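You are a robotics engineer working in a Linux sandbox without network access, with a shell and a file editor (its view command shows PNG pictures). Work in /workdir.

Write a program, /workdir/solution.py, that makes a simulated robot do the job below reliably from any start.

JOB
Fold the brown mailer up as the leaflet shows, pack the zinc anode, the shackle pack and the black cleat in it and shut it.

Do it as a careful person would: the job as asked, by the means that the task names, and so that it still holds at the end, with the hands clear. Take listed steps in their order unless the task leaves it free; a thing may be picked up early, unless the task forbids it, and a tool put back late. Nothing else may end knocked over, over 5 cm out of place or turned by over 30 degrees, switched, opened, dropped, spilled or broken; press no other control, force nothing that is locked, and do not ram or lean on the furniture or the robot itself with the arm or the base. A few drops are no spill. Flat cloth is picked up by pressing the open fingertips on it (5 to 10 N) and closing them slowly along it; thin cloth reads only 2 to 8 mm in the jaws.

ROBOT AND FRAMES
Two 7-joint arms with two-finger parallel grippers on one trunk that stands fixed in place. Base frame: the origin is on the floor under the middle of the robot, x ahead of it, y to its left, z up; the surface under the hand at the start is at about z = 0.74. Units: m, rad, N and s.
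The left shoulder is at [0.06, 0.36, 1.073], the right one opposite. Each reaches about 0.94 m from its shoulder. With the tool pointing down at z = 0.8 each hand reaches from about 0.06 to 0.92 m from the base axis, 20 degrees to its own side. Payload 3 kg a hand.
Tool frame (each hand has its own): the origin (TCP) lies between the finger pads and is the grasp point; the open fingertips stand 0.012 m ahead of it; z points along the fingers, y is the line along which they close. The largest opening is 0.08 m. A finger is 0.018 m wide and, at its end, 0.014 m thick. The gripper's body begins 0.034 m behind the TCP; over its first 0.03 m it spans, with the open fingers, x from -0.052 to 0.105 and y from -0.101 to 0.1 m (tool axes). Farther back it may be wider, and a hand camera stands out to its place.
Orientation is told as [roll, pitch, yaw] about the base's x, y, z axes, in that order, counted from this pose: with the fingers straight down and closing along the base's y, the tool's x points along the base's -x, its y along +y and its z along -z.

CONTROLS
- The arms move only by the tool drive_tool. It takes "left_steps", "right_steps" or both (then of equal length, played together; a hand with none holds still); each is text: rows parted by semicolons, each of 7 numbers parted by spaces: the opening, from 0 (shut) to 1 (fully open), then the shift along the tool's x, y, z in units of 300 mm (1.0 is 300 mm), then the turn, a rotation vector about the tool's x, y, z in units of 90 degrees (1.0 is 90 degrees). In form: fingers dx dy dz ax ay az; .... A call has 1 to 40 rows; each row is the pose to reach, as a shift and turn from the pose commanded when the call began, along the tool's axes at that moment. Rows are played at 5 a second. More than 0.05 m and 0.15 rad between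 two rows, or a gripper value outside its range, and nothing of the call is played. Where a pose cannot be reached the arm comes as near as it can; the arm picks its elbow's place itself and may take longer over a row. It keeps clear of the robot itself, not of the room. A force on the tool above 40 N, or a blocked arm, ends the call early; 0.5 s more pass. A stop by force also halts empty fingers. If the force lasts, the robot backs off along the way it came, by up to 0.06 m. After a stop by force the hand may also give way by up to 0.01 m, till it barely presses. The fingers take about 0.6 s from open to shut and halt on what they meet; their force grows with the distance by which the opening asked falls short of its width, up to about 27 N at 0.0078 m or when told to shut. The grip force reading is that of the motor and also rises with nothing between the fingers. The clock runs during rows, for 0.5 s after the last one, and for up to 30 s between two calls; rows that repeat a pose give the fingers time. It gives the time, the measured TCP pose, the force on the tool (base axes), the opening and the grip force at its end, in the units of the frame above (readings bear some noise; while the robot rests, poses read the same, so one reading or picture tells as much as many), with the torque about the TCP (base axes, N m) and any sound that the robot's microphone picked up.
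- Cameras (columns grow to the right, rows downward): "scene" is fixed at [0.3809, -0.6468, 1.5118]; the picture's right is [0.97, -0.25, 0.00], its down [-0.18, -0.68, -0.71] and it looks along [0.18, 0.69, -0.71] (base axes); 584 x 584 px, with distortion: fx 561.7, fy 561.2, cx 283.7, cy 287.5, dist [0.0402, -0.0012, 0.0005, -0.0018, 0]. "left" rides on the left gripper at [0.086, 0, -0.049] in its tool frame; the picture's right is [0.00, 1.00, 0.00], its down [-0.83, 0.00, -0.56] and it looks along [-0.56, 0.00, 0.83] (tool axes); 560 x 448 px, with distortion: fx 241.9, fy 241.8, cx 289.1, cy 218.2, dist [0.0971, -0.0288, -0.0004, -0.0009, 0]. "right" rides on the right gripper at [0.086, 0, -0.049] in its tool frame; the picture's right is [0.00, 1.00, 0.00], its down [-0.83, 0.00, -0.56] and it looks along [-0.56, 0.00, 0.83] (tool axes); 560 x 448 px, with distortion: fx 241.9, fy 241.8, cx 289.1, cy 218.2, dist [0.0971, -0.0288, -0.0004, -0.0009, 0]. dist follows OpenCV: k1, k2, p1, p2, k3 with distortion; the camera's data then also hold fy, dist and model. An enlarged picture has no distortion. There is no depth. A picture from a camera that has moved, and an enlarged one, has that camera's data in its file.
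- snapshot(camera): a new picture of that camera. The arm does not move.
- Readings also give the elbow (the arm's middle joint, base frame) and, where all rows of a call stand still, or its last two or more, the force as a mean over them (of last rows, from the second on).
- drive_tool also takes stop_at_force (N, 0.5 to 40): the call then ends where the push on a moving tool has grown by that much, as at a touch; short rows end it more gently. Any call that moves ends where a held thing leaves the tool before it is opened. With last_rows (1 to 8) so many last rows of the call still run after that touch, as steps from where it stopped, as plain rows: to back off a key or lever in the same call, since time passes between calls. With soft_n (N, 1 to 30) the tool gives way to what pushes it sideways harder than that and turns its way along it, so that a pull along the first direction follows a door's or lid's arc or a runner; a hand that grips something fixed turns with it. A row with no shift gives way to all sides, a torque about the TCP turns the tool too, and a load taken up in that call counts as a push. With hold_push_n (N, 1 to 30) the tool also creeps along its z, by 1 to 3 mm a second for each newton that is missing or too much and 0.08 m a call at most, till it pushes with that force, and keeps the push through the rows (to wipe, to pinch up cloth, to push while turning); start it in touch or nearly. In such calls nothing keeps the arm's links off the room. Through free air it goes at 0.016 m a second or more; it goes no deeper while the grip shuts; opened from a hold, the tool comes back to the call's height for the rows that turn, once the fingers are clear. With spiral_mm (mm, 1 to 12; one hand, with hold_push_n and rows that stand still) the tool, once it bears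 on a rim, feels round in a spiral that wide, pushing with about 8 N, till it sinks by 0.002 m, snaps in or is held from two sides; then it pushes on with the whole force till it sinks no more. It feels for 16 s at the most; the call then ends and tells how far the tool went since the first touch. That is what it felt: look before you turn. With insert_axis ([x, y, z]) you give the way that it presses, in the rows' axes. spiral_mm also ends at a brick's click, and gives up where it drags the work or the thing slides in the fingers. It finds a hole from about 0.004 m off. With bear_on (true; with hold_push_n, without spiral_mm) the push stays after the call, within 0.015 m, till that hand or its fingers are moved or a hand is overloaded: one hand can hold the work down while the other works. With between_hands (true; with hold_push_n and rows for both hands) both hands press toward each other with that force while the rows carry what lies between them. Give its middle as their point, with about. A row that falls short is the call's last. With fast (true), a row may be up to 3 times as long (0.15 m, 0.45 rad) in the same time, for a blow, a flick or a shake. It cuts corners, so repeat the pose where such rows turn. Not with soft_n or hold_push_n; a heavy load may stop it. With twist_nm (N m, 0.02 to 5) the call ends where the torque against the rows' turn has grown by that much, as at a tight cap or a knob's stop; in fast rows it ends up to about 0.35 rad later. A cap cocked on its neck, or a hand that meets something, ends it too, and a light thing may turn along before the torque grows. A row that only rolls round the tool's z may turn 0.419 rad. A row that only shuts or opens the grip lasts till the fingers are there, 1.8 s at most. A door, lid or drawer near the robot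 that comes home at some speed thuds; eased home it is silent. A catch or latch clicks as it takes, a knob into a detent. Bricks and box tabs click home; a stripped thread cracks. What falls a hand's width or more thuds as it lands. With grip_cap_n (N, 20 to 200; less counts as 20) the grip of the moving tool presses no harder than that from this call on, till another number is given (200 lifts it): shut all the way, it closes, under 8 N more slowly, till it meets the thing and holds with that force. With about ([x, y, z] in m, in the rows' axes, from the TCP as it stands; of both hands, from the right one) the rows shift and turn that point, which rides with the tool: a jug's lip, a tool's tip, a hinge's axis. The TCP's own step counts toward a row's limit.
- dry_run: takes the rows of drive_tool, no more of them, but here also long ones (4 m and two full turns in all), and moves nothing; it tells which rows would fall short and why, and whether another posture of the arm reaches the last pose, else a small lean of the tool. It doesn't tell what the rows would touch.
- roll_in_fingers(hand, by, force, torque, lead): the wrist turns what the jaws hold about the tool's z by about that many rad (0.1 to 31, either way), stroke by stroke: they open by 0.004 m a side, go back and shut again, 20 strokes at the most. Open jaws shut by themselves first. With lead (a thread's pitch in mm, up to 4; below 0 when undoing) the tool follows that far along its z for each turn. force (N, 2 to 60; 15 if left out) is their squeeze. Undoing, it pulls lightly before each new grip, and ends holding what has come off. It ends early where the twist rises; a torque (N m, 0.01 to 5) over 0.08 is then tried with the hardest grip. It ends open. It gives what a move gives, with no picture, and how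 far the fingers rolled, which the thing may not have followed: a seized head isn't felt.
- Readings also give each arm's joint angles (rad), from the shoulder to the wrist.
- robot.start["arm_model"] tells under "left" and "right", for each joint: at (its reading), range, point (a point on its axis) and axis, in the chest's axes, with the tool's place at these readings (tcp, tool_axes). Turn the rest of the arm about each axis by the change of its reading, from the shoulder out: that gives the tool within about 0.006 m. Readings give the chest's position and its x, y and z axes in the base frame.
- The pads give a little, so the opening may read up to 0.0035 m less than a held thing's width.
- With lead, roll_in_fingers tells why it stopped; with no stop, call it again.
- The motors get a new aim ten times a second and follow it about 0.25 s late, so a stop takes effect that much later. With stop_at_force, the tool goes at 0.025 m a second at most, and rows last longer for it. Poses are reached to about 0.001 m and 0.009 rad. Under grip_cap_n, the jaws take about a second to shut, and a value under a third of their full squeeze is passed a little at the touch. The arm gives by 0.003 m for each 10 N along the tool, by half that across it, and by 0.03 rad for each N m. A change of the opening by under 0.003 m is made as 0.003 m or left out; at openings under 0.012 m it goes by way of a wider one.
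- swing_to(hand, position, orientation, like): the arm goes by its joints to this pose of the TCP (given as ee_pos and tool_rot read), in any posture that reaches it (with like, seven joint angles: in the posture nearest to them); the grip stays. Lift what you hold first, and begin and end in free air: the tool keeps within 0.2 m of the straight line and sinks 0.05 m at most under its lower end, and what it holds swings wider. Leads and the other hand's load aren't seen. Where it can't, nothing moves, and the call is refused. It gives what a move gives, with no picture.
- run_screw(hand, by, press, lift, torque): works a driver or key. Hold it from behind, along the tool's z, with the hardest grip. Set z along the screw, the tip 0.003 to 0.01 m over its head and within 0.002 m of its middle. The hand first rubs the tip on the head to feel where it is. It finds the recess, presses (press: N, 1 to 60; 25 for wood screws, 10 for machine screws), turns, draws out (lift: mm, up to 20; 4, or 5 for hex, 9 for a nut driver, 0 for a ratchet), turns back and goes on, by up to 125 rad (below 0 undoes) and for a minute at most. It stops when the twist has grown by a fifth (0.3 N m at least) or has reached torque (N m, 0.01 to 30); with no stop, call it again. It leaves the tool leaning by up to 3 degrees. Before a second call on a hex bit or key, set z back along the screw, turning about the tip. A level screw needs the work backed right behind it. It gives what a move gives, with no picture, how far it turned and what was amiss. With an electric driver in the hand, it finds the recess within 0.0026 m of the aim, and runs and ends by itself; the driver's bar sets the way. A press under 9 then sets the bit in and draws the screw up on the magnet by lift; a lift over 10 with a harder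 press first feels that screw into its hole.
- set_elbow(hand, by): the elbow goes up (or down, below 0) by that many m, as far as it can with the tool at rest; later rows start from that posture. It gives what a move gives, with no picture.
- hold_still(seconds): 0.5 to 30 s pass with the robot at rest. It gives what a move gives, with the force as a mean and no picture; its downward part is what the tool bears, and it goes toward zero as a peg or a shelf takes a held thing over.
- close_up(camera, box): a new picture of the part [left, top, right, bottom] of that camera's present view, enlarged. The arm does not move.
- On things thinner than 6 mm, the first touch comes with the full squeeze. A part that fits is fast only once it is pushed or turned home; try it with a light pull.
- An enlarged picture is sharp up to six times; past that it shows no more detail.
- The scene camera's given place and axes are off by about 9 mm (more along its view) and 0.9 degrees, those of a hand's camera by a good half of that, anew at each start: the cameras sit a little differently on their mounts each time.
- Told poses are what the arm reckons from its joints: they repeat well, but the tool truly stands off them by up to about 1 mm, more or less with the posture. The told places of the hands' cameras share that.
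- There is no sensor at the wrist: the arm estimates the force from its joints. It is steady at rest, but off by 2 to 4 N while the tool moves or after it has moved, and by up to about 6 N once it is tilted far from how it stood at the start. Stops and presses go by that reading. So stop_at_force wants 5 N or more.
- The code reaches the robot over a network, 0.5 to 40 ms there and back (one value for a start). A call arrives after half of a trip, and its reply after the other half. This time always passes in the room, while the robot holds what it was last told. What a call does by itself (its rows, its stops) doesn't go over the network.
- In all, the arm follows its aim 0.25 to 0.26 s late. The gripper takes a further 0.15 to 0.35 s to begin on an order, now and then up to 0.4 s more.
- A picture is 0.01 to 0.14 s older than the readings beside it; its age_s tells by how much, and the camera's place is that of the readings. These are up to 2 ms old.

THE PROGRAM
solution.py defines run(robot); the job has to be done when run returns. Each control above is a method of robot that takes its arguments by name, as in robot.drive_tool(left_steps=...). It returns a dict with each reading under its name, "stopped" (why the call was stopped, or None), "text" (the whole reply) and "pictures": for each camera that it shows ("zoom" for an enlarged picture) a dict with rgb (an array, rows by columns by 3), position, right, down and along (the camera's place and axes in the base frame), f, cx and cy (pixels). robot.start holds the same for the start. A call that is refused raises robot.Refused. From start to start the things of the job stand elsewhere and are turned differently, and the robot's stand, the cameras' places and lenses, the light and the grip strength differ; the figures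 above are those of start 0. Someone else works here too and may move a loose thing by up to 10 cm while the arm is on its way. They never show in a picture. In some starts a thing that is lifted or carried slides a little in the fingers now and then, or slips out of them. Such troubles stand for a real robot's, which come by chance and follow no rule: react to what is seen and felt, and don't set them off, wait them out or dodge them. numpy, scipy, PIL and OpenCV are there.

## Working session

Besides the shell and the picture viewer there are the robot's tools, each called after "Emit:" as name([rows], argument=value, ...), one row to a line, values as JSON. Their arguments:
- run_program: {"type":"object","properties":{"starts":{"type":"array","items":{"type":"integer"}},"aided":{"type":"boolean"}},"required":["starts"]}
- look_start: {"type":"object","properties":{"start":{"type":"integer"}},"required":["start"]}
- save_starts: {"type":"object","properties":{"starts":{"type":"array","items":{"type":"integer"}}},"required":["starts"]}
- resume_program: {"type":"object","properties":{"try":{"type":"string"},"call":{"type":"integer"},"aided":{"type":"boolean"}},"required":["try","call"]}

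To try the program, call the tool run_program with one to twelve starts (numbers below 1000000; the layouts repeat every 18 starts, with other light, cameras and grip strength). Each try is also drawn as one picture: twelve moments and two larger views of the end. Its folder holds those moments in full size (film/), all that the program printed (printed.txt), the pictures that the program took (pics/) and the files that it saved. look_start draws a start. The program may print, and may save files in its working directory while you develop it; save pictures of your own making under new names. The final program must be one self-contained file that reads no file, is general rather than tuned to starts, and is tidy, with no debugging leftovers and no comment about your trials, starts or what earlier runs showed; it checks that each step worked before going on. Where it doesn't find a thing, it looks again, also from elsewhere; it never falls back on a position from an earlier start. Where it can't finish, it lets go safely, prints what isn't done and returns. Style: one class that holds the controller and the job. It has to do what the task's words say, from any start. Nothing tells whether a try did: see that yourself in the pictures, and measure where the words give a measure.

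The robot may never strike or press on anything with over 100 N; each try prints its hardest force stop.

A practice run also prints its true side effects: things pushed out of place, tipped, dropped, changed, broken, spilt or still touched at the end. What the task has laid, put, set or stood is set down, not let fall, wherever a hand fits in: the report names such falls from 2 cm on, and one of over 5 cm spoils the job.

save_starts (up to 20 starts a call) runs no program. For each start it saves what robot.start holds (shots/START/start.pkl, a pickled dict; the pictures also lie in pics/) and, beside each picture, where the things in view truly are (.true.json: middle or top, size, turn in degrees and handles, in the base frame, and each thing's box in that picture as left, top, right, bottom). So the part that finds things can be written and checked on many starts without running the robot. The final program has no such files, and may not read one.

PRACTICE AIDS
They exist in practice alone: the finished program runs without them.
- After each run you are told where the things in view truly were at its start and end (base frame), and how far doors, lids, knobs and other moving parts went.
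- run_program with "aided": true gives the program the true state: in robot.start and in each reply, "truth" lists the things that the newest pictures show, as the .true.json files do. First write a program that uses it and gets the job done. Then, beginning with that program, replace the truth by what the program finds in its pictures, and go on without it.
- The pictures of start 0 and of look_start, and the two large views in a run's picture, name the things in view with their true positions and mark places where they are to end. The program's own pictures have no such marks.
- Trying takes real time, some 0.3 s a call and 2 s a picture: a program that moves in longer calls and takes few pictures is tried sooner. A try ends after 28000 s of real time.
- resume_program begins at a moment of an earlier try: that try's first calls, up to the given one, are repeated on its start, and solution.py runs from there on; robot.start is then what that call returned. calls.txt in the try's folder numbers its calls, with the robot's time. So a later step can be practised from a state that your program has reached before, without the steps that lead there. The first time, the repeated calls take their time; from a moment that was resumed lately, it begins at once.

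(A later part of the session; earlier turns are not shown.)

```bash
cd /workdir; ls; wc -l src/*.py tools/*; cat src/a_motion.py
```

```text
pics
runs
shots
solution.py
src
start0
tools
view
  226 src/a_motion.py
  270 src/b_fold.py
   44 src/dev.py
  104 tools/base.py
   32 tools/des.py
  112 tools/fake.py
   19 tools/geo.py
   21 tools/handview.py
   49 tools/kin.py
    2 tools/last.sh
    1 tools/mk.sh
  112 tools/model.py
   23 tools/mont.py
   19 tools/opt.py
    3 tools/p.sh
   13 tools/tile.py
   15 tools/tops.py
 1065 total
import itertools
import re

import cv2
import numpy as np
from scipy.spatial.transform import Rotation

LEFT, RIGHT = -1, 1
NAME = {LEFT: "left", RIGHT: "right"}
DOWN = np.diag([-1.0, 1.0, -1.0])
TIP = 0.012
CARD = 0.0028
STAND = 0.17
FINGER = np.array([(x * (0.0075 if z == TIP else 0.009), y, z) for z in np.r_[TIP, np.arange(0.010, -0.034, -0.002)] for x in (-1, 1)
                   for y in (0, np.interp(z, [-0.021, -0.005, 0.010, TIP], [0.025, 0.0135, 0.0135, 0.012]))])
OUTLINE = np.array([(s * u, v) for s in (-1, 1) for u, v in ((0.09, -0.1165), (0.14, -0.1), (0.2255, -0.049), (0.2255, 0.049), (0.135, 0.197), (0.07, 0.275))])


class Failure(Exception):
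    """A step did not work."""


class Bump(Failure):
    """A move was stopped or fell short."""


def spin(degrees):
    return Rotation.from_euler("z", degrees, degrees=True).as_matrix()


def attitude(pose):
    """The tool's axes for a pose [x, y, z, yaw, pitch, roll, opening], in m and degrees."""
    return Rotation.from_euler("ZYX", pose[3:6], degrees=True).as_matrix() @ DOWN


def swung(pose, point, axis, degrees):
    """The pose after a turn about an axis through a point."""
    turn = Rotation.from_rotvec(np.multiply(axis, degrees), degrees=True).as_matrix()
    angles = Rotation.from_matrix(turn @ attitude(pose) @ DOWN).as_euler("ZYX", degrees=True)
    return np.r_[point + turn @ (pose[:3] - point), pose[3] + wrap(angles[0] - pose[3]), angles[1:], pose[6]]


def wrap(degrees):
    return (degrees + 180.0) % 360.0 - 180.0


class MailerJob:
    def __init__(self, robot):
        self.robot = robot
        self.reading = robot.start
        self.pose = {}
        for side in NAME:
            self.pose[side] = np.array([0, 0, 0, 0, 0, 0, min(1.0, self.gap(side) / 0.08)])
            self.sync(side)
        self.table = 0.74
        self.edge = None
        self.centre = None
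        self.yaw = None
        self.slipped = False
        self.ang = {}

    # Motion

    def read(self, side, key):
        return np.array(self.reading[f"{NAME[side]}_{key}"], float)

    def gap(self, side):
        return float(self.read(side, "finger_gap"))

    def sync(self, side):
        """Take the measured pose as the commanded one."""
        pose = self.pose[side]
        angles = np.degrees(self.read(side, "tool_rot"))[::-1]
        angles[0] = pose[3] + wrap(angles[0] - pose[3])
        self.pose[side] = np.r_[self.read(side, "ee_pos"), angles, pose[6]]

    def call(self, control, **arguments):
        self.reading = getattr(self.robot, control)(**arguments)
        return self.reading

    def wait(self, seconds):
        self.call("hold_still", seconds=seconds)

    def rows(self, side, poses):
        start, axes = self.pose[side], attitude(self.pose[side])
        return ";".join(" ".join(f"{value:.6f}" for value in (
            pose[6], *(axes.T @ (pose[:3] - start[:3]) / 0.3),
            *(Rotation.from_matrix(axes.T @ attitude(pose)).as_rotvec() / (np.pi / 2)))) for pose in poses)

    def move(self, paths, step=0.045, **options):
        """Play a list of poses for each hand in paths; step is the longest row, in m."""
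        paths = {side: np.atleast_2d(path) for side, path in paths.items()}
        rows = {side: [self.pose[side]] for side in paths}
        for k in range(max(map(len, paths.values()))):
            legs = {side: path[min(k, len(path) - 1)] - rows[side][-1] for side, path in paths.items()}
            count = int(max(max(np.linalg.norm(leg[:3]) / step, np.abs(leg[3:6]).sum() / 8) for leg in legs.values()) + 0.999) or 1
            for side, leg in legs.items():
                first = rows[side][-1]
                rows[side] += [first + leg * (i + 1) / count for i in range(count)]
        total = len(next(iter(rows.values()))) - 1
        size = int(np.ceil(total / np.ceil(total / 20 if self.turns_far(rows) else total / 40)))
        done = 0
        while done < total:
            part = {side: np.clip(rows[side][done + 1:done + 1 + size], [-9] * 3 + [-999] * 3 + [0], [9] * 3 + [999] * 3 + [1]) for side in rows}
            self.call("drive_tool", **{f"{NAME[side]}_steps": self.rows(side, part[side]) for side in part}, **options)
            reason = self.reading["stopped"] or ""
            played = int(re.search(r"row (\d+)", reason).group(1)) if "left the tool" in reason else min(size, total - done)
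            done += played
            for side in part:
                self.pose[side] = part[side][played - 1]
            if reason or "out of reach" in self.reading["text"]:
                for side in NAME:
                    self.sync(side)
                if "as much as was asked" in reason:
                    return True
                if "left the tool" not in reason:
                    raise Bump(reason or "a pose is out of reach")
                self.slipped = True
                return self.move({side: rows[side][done:] for side in rows}, step, **options)
        return False

    @staticmethod
    def turns_far(rows):
        return any(np.ptp(np.array(path)[:, 3:6], axis=0).sum() > 160 for path in rows.values())

    def go(self, side, *poses, step=0.045, **options):
        return self.move({side: poses}, step, **options)

    def shifted(self, side, shift=(0, 0, 0), opening=None):
        pose = self.pose[side].copy()
        pose[:3] += shift
        if opening is not None:
            pose[6] = opening
        return pose

    @staticmethod
    def backed(pose, distance):
        return pose - np.r_[attitude(pose)[:, 2] * distance, 0, 0, 0, 0]

    def grip(self, side, opening):
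        self.go(side, self.shifted(side, opening=opening))

    @staticmethod
    def aim(point, yaw, pitch=0.0, roll=0.0, opening=0.0, tool=(0, 0, TIP)):
        """The pose that puts the tool's point `tool` on `point`."""
        pose = np.r_[point, yaw, pitch, roll, opening]
        pose[:3] -= attitude(pose) @ tool
        return pose

    def reaches(self, side, pose, limit):
        """Whether an upright hand gets to this pose and stays short of x = limit."""
        bearing = np.degrees(np.arctan2(pose[1] + side * 0.36, pose[0] - 0.06))
        farthest = (attitude(pose)[0, :2] @ [[0.112, 0, 0], [0, 0.103, -0.103]]).max() + pose[0]
        return (np.hypot(pose[0] - 0.06, pose[1] + side * 0.36) < 0.785 and farthest < limit
                and -105 < side * (pose[3] - bearing) < 190)

    def rest(self, side):
        return np.array([0.44, -side * 0.33, self.table + 0.3, side * 60, 0, 0, 0])

    def retire(self, *sides, lift=0.08):
        """Rise by lift and go aside."""
        paths = {}
        for side in sides:
            up = self.shifted(side, (0, 0, lift))
            home = self.rest(side)
            home[3] = side * np.clip(side * up[3], 0, 180)
            paths[side] = [up, self.aside(side, up), home]
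        self.move(paths)

    def aside(self, side, pose):
        """The pose on the way between `pose` and the hand's resting place."""
        way = pose + [0, -side * 0.1, 0.07, 0, 0, 0, 0]
        way[0] = max(way[0], 0.42)
        way[4:6] *= 0.3
        return way

    def reset(self, side, yaw):
        """At the resting place, turn the hand toward this yaw and bring the elbow back up."""
        pose = self.rest(side)
        pose[3], pose[6] = side * np.clip(side * yaw, -100, 195), self.pose[side][6]
        self.call("swing_to", hand=NAME[side], position=pose[:3].tolist(), orientation=[0, 0, np.radians(wrap(pose[3]))],
                  like=[0.08, -0.48, 0, 2.64, 0, 0.98, 0.08 - np.radians(side * pose[3])])
        self.pose[side] = pose

    def approach(self, poses, lift=0.08):
        """Come from the resting places to `lift` above these poses."""
        paths = {}
        for side, pose in poses.items():
            self.reset(side, pose[3])
            above = pose + [0, 0, lift, 0, 0, 0, 0]
            paths[side] = [self.aside(side, above), above]
        self.move(paths)

    def press(self, side, pose, depth=0.005):
        """Hold the card down with the fingertips, which `pose` puts just on it."""
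        for attempt in range(4):
            try:
                self.go(side, pose + [0, 0, 0.003, 0, 0, 0, 0], step=0.015)
                self.go(side, pose - [0, 0, 0.001, 0, 0, 0, 0], pose - [0, 0, depth, 0, 0, 0, 0], step=0.0015)
                return
            except Bump:
                self.go(side, self.shifted(side, (0, 0, 0.01)))
                self.sync(side)
        raise Failure("the card could not be held down")

    # The mailer's frame: u to its right, v from its front wall to its lid, w up from the bench

    def point(self, u, v, w):
        return np.r_[self.centre, self.table] + spin(self.yaw) @ [u, v, w]

    def at(self, side, u, v, w, yaw, pitch=0.0, roll=0.0, opening=0.0, tool=(0, 0, TIP)):
        """A pose at the mailer, whose front faces the robot; given for the right hand, mirrored for the left."""
        return self.aim(self.point(side * u, v, w), side * yaw + wrap(self.yaw + 90), pitch, side * roll, opening,
                        np.array(tool) * [1, side, 1])

    def direction(self, side, u, v, w):
        return spin(self.yaw) @ [side * u, v, w]

    @staticmethod
    def against(pose, point, normal, upward, gap=0.0, fingers=(-1, 1)):
        """Shift a pose along a panel's normal till the fingers touch the panel, whose edge runs through point."""
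        corners = np.concatenate([(FINGER + [0, pose[6] * 0.04, 0]) * [1, sign, 1] for sign in fingers])
        corners = corners @ attitude(pose).T + pose[:3] - point
        height = corners @ upward
        depth = (corners @ normal)[height <= max(0.0, height.min())].min()
        return pose + np.r_[normal * (CARD / 2 + gap - depth), 0, 0, 0, 0]
```

```bash
cd /workdir; cat src/b_fold.py
```

```text
    # Sliding and turning the mailer

    def place_for(self, yaw, y, outline):
        """Where the base's middle belongs at this heading: near the robot, far from the leaflet."""
        nearest = (outline @ spin(yaw)[0, :2]).min()
        return np.array([max(STAND + 0.04, self.edge - 0.07) - nearest, y])

    def hooks(self, centre, yaw, corner, flips, play, height):
        """Each hand with one fingertip on a side flap and the other just lower, in the corner between flap and ear."""
        poses = {}
        for side in NAME:
            su, sv = -side * np.array(corner)
            hook = sv * (-1) ** flips[side]
            point = np.r_[centre, self.table + CARD + height] + spin(yaw) @ [su * (0.149 + play), sv * (0.025 + play), 0]
            poses[side] = self.aim(point, yaw + 180 * flips[side], 0, -hook * 2.1, 0.03 / 0.08, (0, -hook * 0.015, TIP))
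        return poses

    def plan_stroke(self, goal, turn):
        """The longest part of a turn that the hands can make from two opposite corners."""
        way = [(self.centre, self.yaw)]
        for angle in np.linspace(0, turn, int(abs(turn) / 5) + 2):
            yaw = self.yaw + angle
            share = np.clip(abs(turn - angle) / 40, 0, 1)
            way.append((share * self.place_for(yaw, goal[1] - spin(yaw)[1, 1] * 0.055, OUTLINE) + (1 - share) * goal, yaw))
        options = []
        for corner in ((1, 1), (1, -1), (-1, 1), (-1, -1)):
            for left, right in itertools.product(range(-3, 3), range(-2, 4)):
                flips, count, room = {LEFT: left, RIGHT: right}, 0, 1.0
                for place in way:
                    poses = self.hooks(*place, corner, flips, 0, 0)
                    spread = poses[LEFT][1] - poses[RIGHT][1]
                    limit = max(self.edge + 0.41, place[0][0] + (OUTLINE @ spin(place[1])[0, :2]).max() + 0.015)
                    if spread < -0.02 or not all(self.reaches(side, poses[side], limit) for side in NAME):
                        break
                    count, room = count + 1, min(room, spread)
                options.append((count + room, corner, flips, way[:count]))
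        corner, flips, way = max(options, key=lambda option: option[0])[1:]
        if len(way) < 2:
            raise Failure("the blank is out of reach")
        return corner, flips, way

    def square_up(self):
        """Slide the flat blank until its front wall faces the robot and overhangs the bench."""
        goal = np.array([self.edge + 0.082, self.lane])
        for attempt in range(8):
            turn = wrap(-90 - self.yaw)
            if abs(turn) < 4 and abs(self.centre[0] - goal[0]) < 0.006 and abs(self.centre[1] - goal[1]) < 0.03:
                return
            corner, flips, way = self.plan_stroke(goal, turn)
            self.approach(self.hooks(*way[0], corner, flips, 0.005, 0.01), 0)
            tips = [self.hooks(*way[0], corner, flips, 0.005, height) for height in (0.002, -0.002)]
            try:
                self.move({side: [tip[side] for tip in tips] for side in NAME}, step=0.002)
                tips = [self.hooks(*place, corner, flips, 0.001, -0.002) for place in way]
                self.move({side: [tip[side] for tip in tips] for side in NAME}, step=0.014)
                self.centre, self.yaw = way[-1]
            except Bump:
                pass
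            self.move({side: self.shifted(side, (0, 0, 0.012)) for side in NAME}, step=0.004)
            self.retire(LEFT, RIGHT)
            self.locate()
        raise Failure("the blank could not be brought to the bench's edge")

    def wall_grip(self, side, yaw, opening):
        return self.aim(self.point(0, -0.054, 0.038), yaw, opening=opening)

    def carry(self, side, turn, goal, outline):
        """Turn the mailer on the bench by its standing front wall, taking a new grip where the wrist runs out."""
        strokes = int(np.ceil(abs(turn) / 165)) or 1
        heading = self.yaw + turn
        while True:
            turn = heading - self.yaw
            options = [self.yaw + 180 * k for k in range(-3, 4)]
            options = [(np.clip(side * (yaw + turn), -62, 228) * side - yaw, yaw) for yaw in options if -66 <= side * yaw <= 232]
            part, yaw = max(options, key=lambda option: abs(option[0]))
            self.approach({side: self.wall_grip(side, yaw, 0.6)})
            self.go(side, self.wall_grip(side, yaw, 0.6), step=0.02)
            self.grip(side, 0)
            if self.gap(side) < 0.0003:
                raise Failure("the front wall was missed")
            path, first = [], self.yaw
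            for angle in np.linspace(0, part, int(abs(part) / 6) + 2)[1:]:
                self.yaw = first + angle
                share = np.clip(abs(heading - self.yaw) / 40, 0, 1)
                self.centre = share * self.place_for(self.yaw, goal[1] - spin(self.yaw)[1, 1] * 0.04, outline) + (1 - share) * goal
                path.append(self.wall_grip(side, yaw + angle, 0))
            self.go(side, *path, step=0.016)
            self.grip(side, 0.6)
            self.go(side, self.shifted(side, (0, 0, 0.07)))
            self.note("carried")
            if abs(heading - self.yaw) < 0.5:
                break
        self.yaw = wrap(self.yaw)
        self.retire(side)

    # Walls

    def raise_front_wall(self):
        def push(angle, radius=0.052):
            turn = np.radians(angle)
            return self.at(RIGHT, 0.05, -0.054 - radius * np.cos(turn) - 0.0015 * np.sin(turn),
                           CARD / 2 + radius * np.sin(turn) - 0.0015 * np.cos(turn),
                           np.interp(angle, [0, 120], [180, 170]), np.interp(angle, [0, 60], [33, 48]), tool=(0.008, 0, TIP))

        self.approach({RIGHT: push(-15, 0.075)}, 0.06)
        self.go(RIGHT, push(-15, 0.075), push(-22, 0.058), step=0.012)
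        hold = self.at(LEFT, 0.035, 0.02, CARD, 0, 41, 0, 0.9, tool=(-0.007, 0, TIP))
        self.approach({LEFT: hold}, 0.02)
        self.press(LEFT, hold)
        self.note("under")
        for a in (25, 65, 105, 145):
            self.go(RIGHT, *[push(angle) for angle in np.linspace(a - 40, a, 9)], step=0.008)
            self.note("front %d" % a)
            self.ang["Fw"] = a
        self.wait(14)
        self.note("held")
        self.ang["Fw"] = 80
        self.go(RIGHT, *[push(angle) for angle in range(125, 60, -10)], push(65, 0.07), step=0.02)
        self.note("front done")
        self.go(LEFT, self.shifted(LEFT, (0, 0, 0.015)), step=0.005)
        self.retire(LEFT)
        self.retire(RIGHT, lift=0.03)

    def raise_back_wall(self):
        hold = self.aim(self.point(0.19, 0, CARD), self.yaw - 180, -20, 0, 0.8, (0.007, 0, TIP))
        self.approach({LEFT: hold}, 0.02)
        self.press(LEFT, hold)

        def push(angle, radius):
            turn = np.radians(angle)
            point = self.point(-0.04, 0.054 + radius * np.cos(turn) + 0.0015 * np.sin(turn),
                               CARD / 2 + radius * np.sin(turn) - 0.0015 * np.cos(turn))
            return self.aim(point, self.yaw + 115, np.interp(angle, [0, 90], [33, 50]), tool=(0.008, 0, TIP))

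        self.approach({RIGHT: push(-1, 0.236)}, 0.03)
        self.go(RIGHT, push(-7, 0.236), push(-9, 0.208), step=0.012)
        self.note("under")
        reach = lambda angle: np.interp(angle, [100, 135], [0.208, 0.12])
        for a in (22, 52, 82, 112, 142):
            self.go(RIGHT, *[push(angle, reach(angle)) for angle in np.linspace(a - 30, a, 9)], step=0.015)
            self.note("back %d" % a)
            self.ang["Bw"] = a
        self.wait(12)
        self.note("held")
        self.ang["Bw"] = 80
        self.go(RIGHT, *[push(angle, reach(angle)) for angle in range(125, 50, -10)], push(50, 0.25), step=0.03)
        self.note("back done")
        self.retire(RIGHT)
        self.go(LEFT, self.shifted(LEFT, (0, 0, 0.015)), step=0.005)
        self.retire(LEFT)

    # Ears and sides: one hand holds the front wall while the other works

    def wall_hold(self, side, opening=0.0, back=0.0):
        return self.at(side, 0.058, -0.054, 0.045, 90, -40, 0, opening, (0, 0, TIP + back))

    def hold_wall(self, side):
        self.approach({side: self.wall_hold(side, 0.55, 0.04)}, 0.03)
        self.go(side, self.wall_hold(side, 0.55, 0.04), self.wall_hold(side, 0.55), step=0.015)
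        self.grip(side, 0)
        if self.gap(side) < 0.0003:
            raise Failure("the front wall was missed")

    def let_go_wall(self, side):
        self.grip(side, 0.55)
        self.go(side, self.wall_hold(side, 0.55, 0.04), step=0.015)
        self.retire(side)

    def ear_contact(self, side, end, hinge, angle, radius, height, gap, *hand, **fingers):
        """A hand against the outside of the front (end -1) or back (end 1) ear, whose hinge lies at v = hinge."""
        turn = np.radians(angle)
        u, v = 0.09 + radius * np.cos(turn), hinge - end * radius * np.sin(turn)
        return self.against(self.at(side, u, v, height, *hand), self.point(side * u, v, 0.052),
                            self.direction(side, np.sin(turn), end * np.cos(turn), 0), np.array([0, 0, 1.0]), gap, **fingers)

    def front_ear(self, side, angle, gap=0.0):
        return self.ear_contact(side, -1, -0.054, angle, np.interp(angle, [0, 90], [0.04, 0.036]), 0.035, gap, 0)

    def back_ear(self, side, angle, gap=0.0):
        """The open jaws straddle the ear and turn with it, which keeps the gripper clear of the lid's wing."""
        opening = np.interp(angle, [75, 120], [0.9, 0.6])
        hand = (np.interp(angle, [0, 15, 100], [90, 85, 5]), np.interp(angle, [60, 100], [-34, -25]),
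                np.interp(angle, [0, 15, 30, 60, 100], [-7, 1, 12, 19, 25]), opening, (0, -0.04 * opening, TIP))
        return self.ear_contact(side, 1, np.interp(angle, [30, 100], [0.055, 0.06]), angle, 0.04, 0.033, gap, *hand, fingers=(-side,))

    def fold_ears(self, side):
        start = self.back_ear(side, 0, 0.023)
        self.approach({side: self.backed(start, 0.04)}, 0.03)
        for name, push, start in (("Be", self.back_ear, start), ("Fe", self.front_ear, self.front_ear(side, 0, 0.007))):
            self.go(side, self.backed(start, 0.04))
            self.go(side, start, push(side, 0), step=0.01)
            self.note("behind")
            for a in (30, 60, 90, 120, 150):
                self.go(side, *[push(side, angle) for angle in np.linspace(a - 30, a, 5)], step=0.008)
                self.note("ear %d" % a)
            self.wait(4)
            self.go(side, *[push(side, angle) for angle in (130, 110, 90)], push(side, 85, 0.008), step=0.015)
            self.ang["LR"[side > 0] + name] = 85
            self.go(side, self.backed(self.pose[side], 0.055), *[self.backed(push(side, angle), 0.07) for angle in (60, 30, 0) if name == "Be"])
            self.note("ear done")
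        self.retire(side)

    def lid_prop(self, side, angle):
        """Open jaws round the tuck's corner, the rear finger holding the back wall at this angle."""
        turn = np.radians(angle)
        return self.at(side, 0.062, 0.055 + 0.187 * np.cos(turn), 0.187 * np.sin(turn), 90, -35, 0, 1, (0, -0.04, TIP))

    def flap_push(self, side, angle, radius, yaw=90, pitch=-25):
        turn = np.radians(angle)
        u, w = 0.0935 + radius * np.cos(turn), CARD / 2 + radius * np.sin(turn)
        pose = self.at(side, u, np.interp(yaw, [0, 90], [0, -0.033]), w, yaw, pitch, tool=(-0.0075 * yaw / 90, 0, TIP))
        if angle < 70:
            return pose
        along = self.direction(side, np.cos(turn), 0, np.sin(turn))
        return self.against(pose, self.point(side * 0.0935, 0, 0) + 0.131 * along, self.direction(side, np.sin(turn), 0, -np.cos(turn)), along)

    def roll_push(self, side, angle, outer):
        """One finger against the inner wall, folded over by this angle; the other one at u = outer."""
        turn = np.radians(angle)
        along, normal = np.array([-np.sin(turn), 0, np.cos(turn)]), np.array([np.cos(turn), 0, np.sin(turn)])
        hinge = np.array([0.0935 - 0.007 * np.sin(turn / 2), 0, 0.0639 + 0.007 * np.cos(turn / 2)])
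        u, _, w = hinge + 0.042 * along + CARD / 2 * normal
        pad = u + np.interp(angle, [75, 105], [0.0125, 0])
        opening = max(outer - pad, 0)
        return self.at(side, pad + opening / 2, np.interp(angle, [0, 60], [0, -0.012]), w, 0, 0, 0, opening / 0.08)

    def fold_side(self, side):
        other = -side
        hold, crease = self.pose[other], self.point(0, 0.054, 0)
        self.go(other, *[swung(hold, crease, self.direction(1, -1, 0, 0), angle) for angle in (6, 12, 18, 24)], step=0.01)
        self.note("tilted")
        self.approach({side: self.flap_push(side, 2, 0.155)}, 0.05)
        self.go(side, self.flap_push(side, 3, 0.155), self.flap_push(side, 3.5, 0.12), step=0.012)
        self.note("under")
        self.go(side, *[self.flap_push(side, angle, 0.12) for angle in range(8, 41, 4)], step=0.01)
        self.note("flap 40")
        self.go(other, *[swung(hold, crease, self.direction(1, -1, 0, 0), angle) for angle in (18, 12, 6, 0)], step=0.01)
        self.note("level")
        self.go(side, *[self.flap_push(side, angle, np.interp(angle, [45, 90], [0.12, 0.106])) for angle in range(45, 91, 5)], step=0.012)
        self.note("flap 90")
        self.go(side, *[self.flap_push(side, 90, 0.106, 90 * share, -25 * share ** 2) for share in np.linspace(1, 0, 13)])
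        self.note("turned")
        self.roll(side, 0, 130)
        self.note("rolled")
        self.finish_side(side)

    def roll(self, side, first, last):
        self.go(side, *[self.roll_push(side, angle, np.interp(angle, [105, 130], [0.108, 0.097]))
                        for angle in np.arange(first, last + 1, 5)], step=0.006)

    def finish_side(self, side):
        other = -side
        self.grip(other, 0.55)
        self.go(other, self.wall_hold(other, 0.55, 0.05), self.backed(self.lid_prop(other, 60), 0.06))
        self.note("let go")
        self.go(other, *[self.lid_prop(other, angle) for angle in (60, 70, 80, 88, 94)], step=0.015)
        self.ang["Bw"] = 90
        self.note("propped")
        for a in (140, 150, 160, 170):
            self.roll(side, a - 5, a)
            self.note("roll %d" % a)
        for w in (0.020, 0.017, 0.014, 0.012):
            self.go(side, self.at(side, 0.089, -0.012, w, 0, opening=0.17), step=0.001)
            self.note("w %.3f" % w)
        self.grip(side, 0)
        self.note("pinched %.4f" % self.gap(side))
        self.snap(NAME[side])
        self.grip(side, 0.4)
        self.note("opened")
```

```bash
cd /workdir; cat src/dev.py; cat tools/mk.sh; cat tools/p.sh; cat tools/model.py; cat tools/fake.py
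```

```text
SHORT = {'right':'R','left':'L','front':'F','back':'B','wall':'w','ear':'e','outer':'o','inner':'i','top':'t','lid':'lid','wing':'wg','tuck':'tuck','flap':''}
np.set_printoptions(precision=3, suppress=True, linewidth=200)
class Dev(MailerJob):
    def __init__(s, robot):
        s.lines = []; s.n = 0; s.th = {}; s.now = {}
        MailerJob.__init__(s, robot)
        s.keep(robot.start)
    def keep(s, r):
        s.now = {t['name']: t for t in r.get('truth', []) or []}
        s.th.update(s.now)
    def call(s, control, **kw):
        s.n += 1
        r = MailerJob.call(s, control, **kw); s.keep(r)
        snd = [l for l in r['text'].split('\n') if 'sound' in l.lower() or 'click' in l or 'thud' in l or 'heard' in l]
        if r.get('stopped') or 'out of reach' in r['text'] or snd:
            s.log('#%d !!' % s.n, (r.get('stopped') or '')[:150], [l[:250] for l in r['text'].split('\n') if 'out of reach' in l] or '', snd or '')
        return r
    def snap(s, *cams):
        for c in cams: s.n += 1; s.keep(s.robot.snapshot(camera=c))
    def log(s, *a): s.lines.append(' '.join(str(x) for x in a))
    def note(s, tag, joints=False):
        a = ' '.join(''.join(SHORT[w] for w in n.split()[2:]) + '=%.0f' % t['now'] for n, t in sorted(s.now.items()) if 'now' in t and 'mailer' in n and abs(t['now']) > 1.4)
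        b = s.now.get('brown mailer')
        if b is None or s.centre is None: b = ''
        else: b = 'd(%.0f %.0f %.0f) %.0f t%s' % (*((np.array(b['centre']) - np.r_[s.centre, 0.741]) * 1e3 @ spin(s.yaw)), wrap(b['yaw'] - s.yaw), b['tilt'])
        f = ' '.join('%s(%.0f %.0f %.0f)' % (NAME[h][0], *s.read(h, 'force')) for h in NAME)
        s.log('#%d %s t%.0f %s | %s | %s' % (s.n, tag, s.reading['time_s'], a, b, f), *([s.read(h, 'joint angles').round(1) for h in NAME] if joints else []))
    def locate(s):
        s.snap('scene')
        s.note('located')
        t = s.th['brown mailer']
        s.centre, s.yaw = np.array(t['centre'][:2]), t['yaw']
        e = [n for n in s.now if 'inner wall' in n and abs(s.now[n]['now']) < 2]
        if len(e) == 2 and all(abs(s.now[n]['centre'][2] - 0.741) < 0.003 for n in e):
            d = np.array(s.now['brown mailer right inner wall']['centre']) - s.now['brown mailer left inner wall']['centre']
            s.yaw = np.degrees(np.arctan2(d[1], d[0]))
def run(robot):
    d = Dev(robot)
    try: job(d)
    except Failure as e:
        d.log('FAILED', e); d.snap('scene', 'left', 'right'); d.note('end', True)
    finally: open('log.txt', 'w').write('\n'.join(d.lines) + '\n')
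cd /workdir; cat src/[a-c]_*.py src/dev.py > solution.py; cat >> solution.py; python3 -c "import ast;ast.parse(open('solution.py').read())"
#!/bin/bash
d=${1:-$(ls -d /workdir/runs/* | tail -1)}
cat $d/log.txt | cut -c1-${2:-330}
"""Offline clearance model. World = base frame. Box frame: (c, M) with c on the table."""
import sys; sys.path.insert(0, '/workdir/tools')
import numpy as np, cv2
from kin import ARM, rodr
from scipy.spatial import cKDTree
R0 = np.diag([-1.0, 1.0, -1.0])
def unit(v): v = np.array(v, float); return v / np.linalg.norm(v)
def rot(axis, deg): return rodr(unit(axis), np.radians(deg))
def frame(z, x):
    z = unit(z); x = np.array(x, float); x = unit(x - z * (x @ z))
    return np.stack([x, np.cross(z, x), z], 1)
def boxpts(x, y, z, d=0.004):
    g = [np.linspace(a, b, max(2, int(np.ceil(abs(b - a) / d)) + 1)) for a, b in (x, y, z)]
    X, Y, Z = np.meshgrid(*g, indexing='ij')
    m = np.zeros(X.shape, bool); m[[0, -1]] = 1; m[:, [0, -1]] = 1; m[:, :, [0, -1]] = 1
    return np.stack([X[m], Y[m], Z[m]], 1)
def cyl(r, z0, z1, d=0.005):
    a, z = np.meshgrid(np.arange(0, 6.283, d / r), np.arange(z0, z1 + 1e-6, d))
    return np.stack([r * np.cos(a).ravel(), r * np.sin(a).ravel(), z.ravel()], 1)
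def taper(P, axis, z0, z1, s0, s1):
    P = P.copy(); P[:, axis] *= np.interp(P[:, 2], [z0, z1], [s0, s1]); return P
FIXED = {
    'body': taper(boxpts((-1e-3, 1e-3), (-0.103, 0.103), (-0.10, -0.034), 0.004)[:0], 0, 0, 1, 1, 1),
    'block': boxpts((-0.052, -0.028), (-0.015, 0.015), (-0.083, -0.043)),
    'cam': np.r_[boxpts((0.078, 0.112), (-0.014, 0.014), (-0.081, -0.046)), np.linspace([0.03, 0, -0.09], [0.09, 0, -0.07], 15)],
    'l7': np.r_[cyl(0.044, -0.155, -0.10), boxpts((-0.022, 0.022), (-0.09, 0.09), (-0.135, -0.105), 0.006)],
    'l6': cyl(0.046, -0.29, -0.155, 0.008),
}
FIXED['body'] = taper(boxpts((-0.032, 0.032), (-0.103, 0.103), (-0.10, -0.034)), 0, -0.075, -0.034, 1, 0.018 / 0.032)
def hand(g):
    out = dict(FIXED); f = boxpts((-0.009, 0.009), (0, 0.0135), (-0.034, 0.012), 0.002)
    f = taper(f, 1, -0.021, -0.005, 0.025 / 0.0135, 1); f[:, 1] += g * 0.04
    f = np.r_[f, f * [1, -1, 1]]
    out['tip'] = f[f[:, 2] > -0.005]; out['fing'] = f[f[:, 2] <= -0.005]
    return out
def sphere(c, r, n=150):
    i = np.arange(n) + 0.5; ph = np.arccos(1 - 2 * i / n); th = np.pi * (1 + 5 ** 0.5) * i
    return c + r * np.stack([np.cos(th) * np.sin(ph), np.sin(th) * np.sin(ph), np.cos(ph)], 1)
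def capsule(a, b, r):
    return np.concatenate([sphere(p, r) for p in np.linspace(a, b, max(2, int(np.linalg.norm(b - a) / 0.025)))])
def world(h, p, R, g, q=None):
    out = {k: v @ R.T + p for k, v in hand(g).items()}
    if q is not None:
        _, _, P, A = ARM[h].fk(q)
        w = P[5]; fa = unit(P[3] - w); a5 = A[4] * np.sign(A[4] @ fa)
        out['wrist'] = np.r_[capsule(w - 0.075 * A[5], w + 0.075 * A[5], 0.055), capsule(w, P[6] - R[:, 2] * 0.107, 0.05)]
        out['fore'] = np.r_[capsule(w + 0.08 * A[5], w + 0.2 * a5 + 0.06 * A[5], 0.035), capsule(w - 0.08 * A[5], w + 0.2 * a5 - 0.06 * A[5], 0.035), capsule(w + 0.22 * a5, w + 0.384 * a5, 0.06), sphere(P[3], 0.085)]
    return out
T = 0.0028
def mir(p): return p + [(-a, b) for a, b in p[::-1]]
def panels(a):
    """name -> (origin, e1 along the crease, e2 away from it, polygon) in the box frame; a: hinge angles"""
    U, V, Z = np.eye(3); out = {}
    def add(name, o, e1, e2, n, poly):
        t = np.radians(a.get(name, 0)); d = e2 * np.cos(t) + n * np.sin(t); m = n * np.cos(t) - e2 * np.sin(t)
        out[name] = (o, e1, d, np.array(poly, float)); return o, e1, d, m
    o0 = Z * T / 2
    out['base'] = (o0, U, V, np.array(mir([(0.0935, -0.054), (0.0935, 0.054)])))
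    for nm, sv in (('F', -1), ('B', 1)):
        o, e1, d, m = add(nm + 'w', o0 + sv * 0.054 * V, U, sv * V, Z, mir([(0.09, 0), (0.09, 0.0625)]))
        for sn, su in (('L', -1), ('R', 1)):
            add(sn + nm + 'e', o + su * 0.09 * U, d, su * U, m, [(0.003, 0), (0.003, 0.047), (0.006, 0.05), (0.043, 0.05), (0.058, 0.025), (0.059, 0)])
    o, e1, d, m = add('lid', o + 0.0625 * d, U, d, m, mir([(0.082, 0), (0.082, 0.1055)]))
    add('tuck', o + 0.1055 * d, U, d, m, mir([(0.076, 0), (0.076, 0.04), (0.07, 0.051), (0.058, 0.055)]))
    for sn, su in (('L', -1), ('R', 1)):
        add(sn + 'lidwg', o + su * 0.082 * U, d, su * U, m, [(0.003, 0), (0.008, 0.017), (0.02, 0.033), (0.047, 0.053), (0.08, 0.053), (0.1, 0)])
    for sn, su in (('L', -1), ('R', 1)):
        o, e1, d, m = add(sn + 'ow', o0 + su * 0.0935 * U, V, su * U, Z, mir([(0.055, 0), (0.055, 0.0625)]))
        o, e1, d, m = add(sn + 'wt', o + 0.0625 * d, V, d, m, mir([(0.051, 0), (0.051, 0.007)]))
        add(sn + 'iw', o + 0.007 * d, V, d, m, mir([(0.051, 0), (0.049, 0.0605)]))
    return out
def panel_pts(pn, d=0.002):
    o, e1, e2, poly = pn
    lo, hi = poly.min(0), poly.max(0)
    A, B = np.meshgrid(np.linspace(lo[0], hi[0], int((hi[0] - lo[0]) / d) + 2), np.linspace(lo[1], hi[1], int((hi[1] - lo[1]) / d) + 2))
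    Q = np.stack([A.ravel(), B.ravel()], 1); e = np.roll(poly, -1, 0) - poly
    cr = e[None, :, 0] * (Q[:, None, 1] - poly[None, :, 1]) - e[None, :, 1] * (Q[:, None, 0] - poly[None, :, 0])
    Q = Q[(cr >= -1e-9).all(1) | (cr <= 1e-9).all(1)]
    return o + Q[:, :1] * e1 + Q[:, 1:] * e2
def report(hands, c, M, ang, edge=None, lim=0.008, skip=()):
    """hands: {h: parts}; returns text of near things"""
    out = []
    trees = {n: cKDTree(panel_pts(p) @ M.T + c) for n, p in panels(ang).items()}
    for h, parts in hands.items():
        for k, P in parts.items():
            m = P[:, 0] > (edge if edge else -1)
            if m.any() and P[m, 2].min() - 0.74 < lim and k not in ('tip',): out.append('%s.%s-table %.0f' % (h[0], k, 1e3 * (P[m, 2].min() - 0.74)))
            st = np.hypot(np.maximum(P[:, 0] - 0.17, 0), np.maximum(P[:, 2] - 0.74, 0)).min()
            if st < 0.015: out.append('%s.%s-stand %.0f' % (h[0], k, 1e3 * st))
            for n, t in trees.items():
                if (k, n) in skip: continue
                dd = t.query(P, distance_upper_bound=lim + T)[0].min() - T / 2
                if dd < lim: out.append('%s.%s-%s %.0f' % (h[0], k, n, 1e3 * dd))
    if len(hands) == 2:
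        best = min((cKDTree(P).query(np.concatenate(list(hands['right'].values())), distance_upper_bound=0.1)[0].min(), k) for k, P in hands['left'].items())
        if best[0] < 0.09: out.append('HANDS l.%s %.0f' % (best[1], 1e3 * best[0]))
    return ', '.join(out)
def draw(hands, c, M, ang, name, size=420):
    views = []
    for a, b in (((1, 0, 0), (0, 1, 0)), ((1, 0, 0), (0, 0, 1)), ((0, 1, 0), (0, 0, 1))):
        im = np.full((size, size, 3), 255, np.uint8); a, b = np.array(a), np.array(b)
        px = lambda P: np.stack([size / 2 + P @ a * size / 0.6, size * (0.5 if b[1] else 0.8) - P @ b * size / 0.6], -1).astype(int)
        for h, parts in hands.items():
            for P in parts.values():
                for x, y in px((P - c) @ M)[::2]:
                    if 0 <= x < size and 0 <= y < size: im[y, x] = (200, 80, 0) if h == 'left' else (0, 140, 0)
        for n, (o, e1, e2, poly) in panels(ang).items():
            cv2.polylines(im, [px(o + poly[:, :1] * e1 + poly[:, 1:] * e2)], True, (0, 0, 220), 1)
        views.append(im)
    im = np.hstack(views)
    if name: cv2.imwrite(name, im)
    return im
"""Offline stand-in: runs the job's motion code on the kinematic model and lists near misses."""
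import sys, glob; sys.path.insert(0, '/workdir/tools')
import numpy as np, pickle, traceback
import model
from model import ARM, world, panels, panel_pts, cKDTree, T
from scipy.spatial.transform import Rotation as Rot
ns = {}
exec(''.join(open(f).read() for f in sorted(glob.glob('/workdir/src/[a-c]_*.py'))), ns)
globals().update({k: v for k, v in ns.items() if not k.startswith('__')})
np.set_printoptions(precision=3, suppress=True, linewidth=200)
H = ('left', 'right'); PULL = 0.0
class Robot:
    class Refused(Exception): pass
    def __init__(s):
        s.q = {'left': np.array([0.0, -0.19, 0.084, 2.271, 0.017, 1.059, 0.073]), 'right': np.array([0.281, -0.215, 0.119, 2.327, 0.03, 1.03, 0.38])}
        s.cmd = {h: ARM[h].fk(s.q[h])[:2] + (1.0,) for h in H}; s.t = 0; s.n = 0; s.job = None; s.quiet = False; s.lim = 0.003; s.fing = False
        s.start = s.reading()
    def reading(s):
        r = dict(stopped=None, text='', time_s=s.t)
        for h in H:
            p, R, g = s.cmd[h]
            r.update({h + '_ee_pos': p, h + '_tool_rot': Rot.from_matrix(R @ model.R0).as_euler('xyz'), h + '_finger_gap': max(0.08 * g, 0.002), h + '_force': np.zeros(3), h + '_joint angles': s.q[h], h + '_gripper_force': 0})
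        return r
    def hold_still(s, seconds): s.t += seconds; s.n += 1; return s.reading()
    def swing_to(s, hand, position, orientation, like):
        R = Rot.from_euler('xyz', orientation).as_matrix() @ model.R0; s.n += 1; s.t += 2
        s.q[hand], e = ARM[hand].ik(np.array(position), R, like, 30, pull=0); assert e < 0.001
        s.cmd[hand] = np.array(position), R, s.cmd[hand][2]
        return s.reading()
    def drive_tool(s, left_steps=None, right_steps=None, **kw):
        s.n += 1
        rows = {h: np.array([[float(x) for x in r.split()] for r in t.split(';')]) for h, t in zip(H, (left_steps, right_steps)) if t}
        first = dict(s.cmd); worst = {}; N = len(next(iter(rows.values()))); assert N <= 40
        def flag(k, v, i):
            if k not in worst or v < worst[k][0]: worst[k] = (v, i)
        j = s.job; trees = {}
        if not s.quiet and j.centre is not None:
            c = np.r_[j.centre, 0.74]; M = spin(j.yaw)
            if getattr(j, 'solid', True): trees = {n: cKDTree(panel_pts(p, 0.003) @ M.T + c) for n, p in panels(j.ang).items()}
        for i in range(N):
            for h in rows:
                r = rows[h][i]; p0, Ra, _ = first[h]
                p, R = p0 + Ra @ r[1:4] * 0.3, Ra @ Rot.from_rotvec(r[4:] * np.pi / 2).as_matrix()
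                assert np.linalg.norm(p - s.cmd[h][0]) <= 0.0501 and Rot.from_matrix(R.T @ s.cmd[h][1]).magnitude() <= 0.1501
                s.cmd[h] = p, R, r[0]
                s.q[h], e = ARM[h].ik(p, R, s.q[h], 30, pull=PULL)
                if s.quiet: continue
                if e > 0.001: flag(h[0] + '.IK', -e, i)
                m = np.minimum(s.q[h] - ARM[h].rng[:, 0], ARM[h].rng[:, 1] - s.q[h])
                if m.min() < 0.04: flag(h[0] + '.j%d' % (m.argmin() + 1), m.min(), i)
                w = ARM[h].fk(s.q[h])[2][5]; d = np.linalg.norm(w - ARM[h].pt[1])
                if d < 0.255: flag(h[0] + '.own', d, i)
            if s.quiet or (i % 2 and i != N - 1): continue
            W = {h: world(h, *s.cmd[h], s.q[h]) for h in H}
            tr = cKDTree(np.concatenate(list(W['right'].values()))); rn = [k for k, P in W['right'].items() for _ in P]
            for k, P in W['left'].items():
                d, ix = tr.query(P[::2], distance_upper_bound=0.03)
                if d.min() < 0.015: flag('ARMS l.%s/r.%s' % (k, rn[ix[d.argmin()]]), d.min(), i)
            for h in rows:
                for k, P in W[h].items():
                    m = P[:, 0] > j.edge
                    if m.any() and k != 'tip' and P[m, 2].min() < 0.746: flag('%s.%s-table' % (h[0], k), P[m, 2].min() - 0.74, i)
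                    d = np.hypot(np.maximum(P[:, 0] - 0.17, 0), np.maximum(P[:, 2] - 0.74, 0)).min()
                    if d < 0.012: flag('%s.%s-stand' % (h[0], k), d, i)
                    m = P[:, 2] < 1.08
                    if m.any():
                        d = (j.edge + 0.41 + 0.35 * (P[m, 2] - 0.74) - P[m, 0]).min()
                        if d < 0.015: flag('%s.%s-leaflet' % (h[0], k), d, i)
                    if P[:, 2].min() < 1.05:
                        for n, t in trees.items():
                            d = t.query(P, distance_upper_bound=s.lim + T)[0].min() - T / 2
                            if d < s.lim and k != 'tip' and (k != 'fing' or s.fing): flag('%s.%s-%s' % (h[0], k, n), d, i)
        s.t += 0.2 * N + 0.5
        if worst:
            st = [f'{f.name}:{f.lineno}' for f in traceback.extract_stack() if f.filename == '<string>' and f.name not in ('call', 'move', 'go')]
            print('#%d %s (%d rows):' % (s.n, '>'.join(x.split(':')[0] for x in st[-2:]), N), ', '.join('%s %.0f@%d' % (k, 1e3 * v, i) for k, (v, i) in worst.items()))
        return s.reading()
class Fake(MailerJob):
    def __init__(s, edge=0.375, lane=0.02):
        MailerJob.__init__(s, Robot()); s.robot.job = s; s.edge, s.lane = edge, lane
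        if not hasattr(s, 'ang'): s.ang = {}
    def note(s, tag, joints=False): pass
    def log(s, *a): print(*a)
    def snap(s, *a): pass
    def locate(s, *a, **k): pass
    def draw(s, name):
        r = s.robot
        return model.draw({h: world(h, *r.cmd[h], r.q[h]) for h in H}, np.r_[s.centre, 0.74], spin(s.yaw), s.ang, name)
def sweep(d, side, steps, lim=0.008, tag=''):
    """steps: (label, pose, angles); lists the least clearance of each pair over the steps"""
    r = d.robot; worst = {}
    for label, pose, ang in steps:
        r.quiet = True; d.go(side, pose); r.quiet = False; d.ang.update(ang)
        W = {h: world(h, *r.cmd[h], r.q[h]) for h in H}; h = NAME[side]
        c = np.r_[d.centre, 0.74]; M = spin(d.yaw) @ getattr(d, 'tilt', np.eye(3))
        found = {}
        m = np.minimum(r.q[h] - ARM[h].rng[:, 0], ARM[h].rng[:, 1] - r.q[h])
        if m.min() < 0.15: found['j%d' % (m.argmin() + 1)] = m.min()
        if np.linalg.norm(ARM[h].fk(r.q[h])[0] - r.cmd[h][0]) > 0.001: found['IK'] = 0
        for n, p in panels(d.ang).items():
            t = cKDTree(panel_pts(p) @ M.T + c + getattr(d, 'up', 0))
            for k, P in W[h].items():
                dd = t.query(P, distance_upper_bound=lim + T)[0].min() - T / 2
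                if dd < lim: found[k + '-' + n] = dd
        o = W[NAME[-side]]; t = cKDTree(np.concatenate(list(o.values()))); on = [k for k, P in o.items() for _ in P]
        for k, P in W[h].items():
            dd, ix = t.query(P, distance_upper_bound=0.03)
            if dd.min() < 0.02: found['ARMS %s/%s' % (k, on[ix[dd.argmin()]])] = dd.min()
            if P[:, 2].min() < 0.74 + lim: found[k + '-table'] = P[:, 2].min() - 0.74
        for k, v in found.items():
            if k not in worst or v < worst[k][0]: worst[k] = v, label
    print(tag, ', '.join('%s %.0f@%s' % (k, 1e3 * v, l) for k, (v, l) in worst.items()))
```

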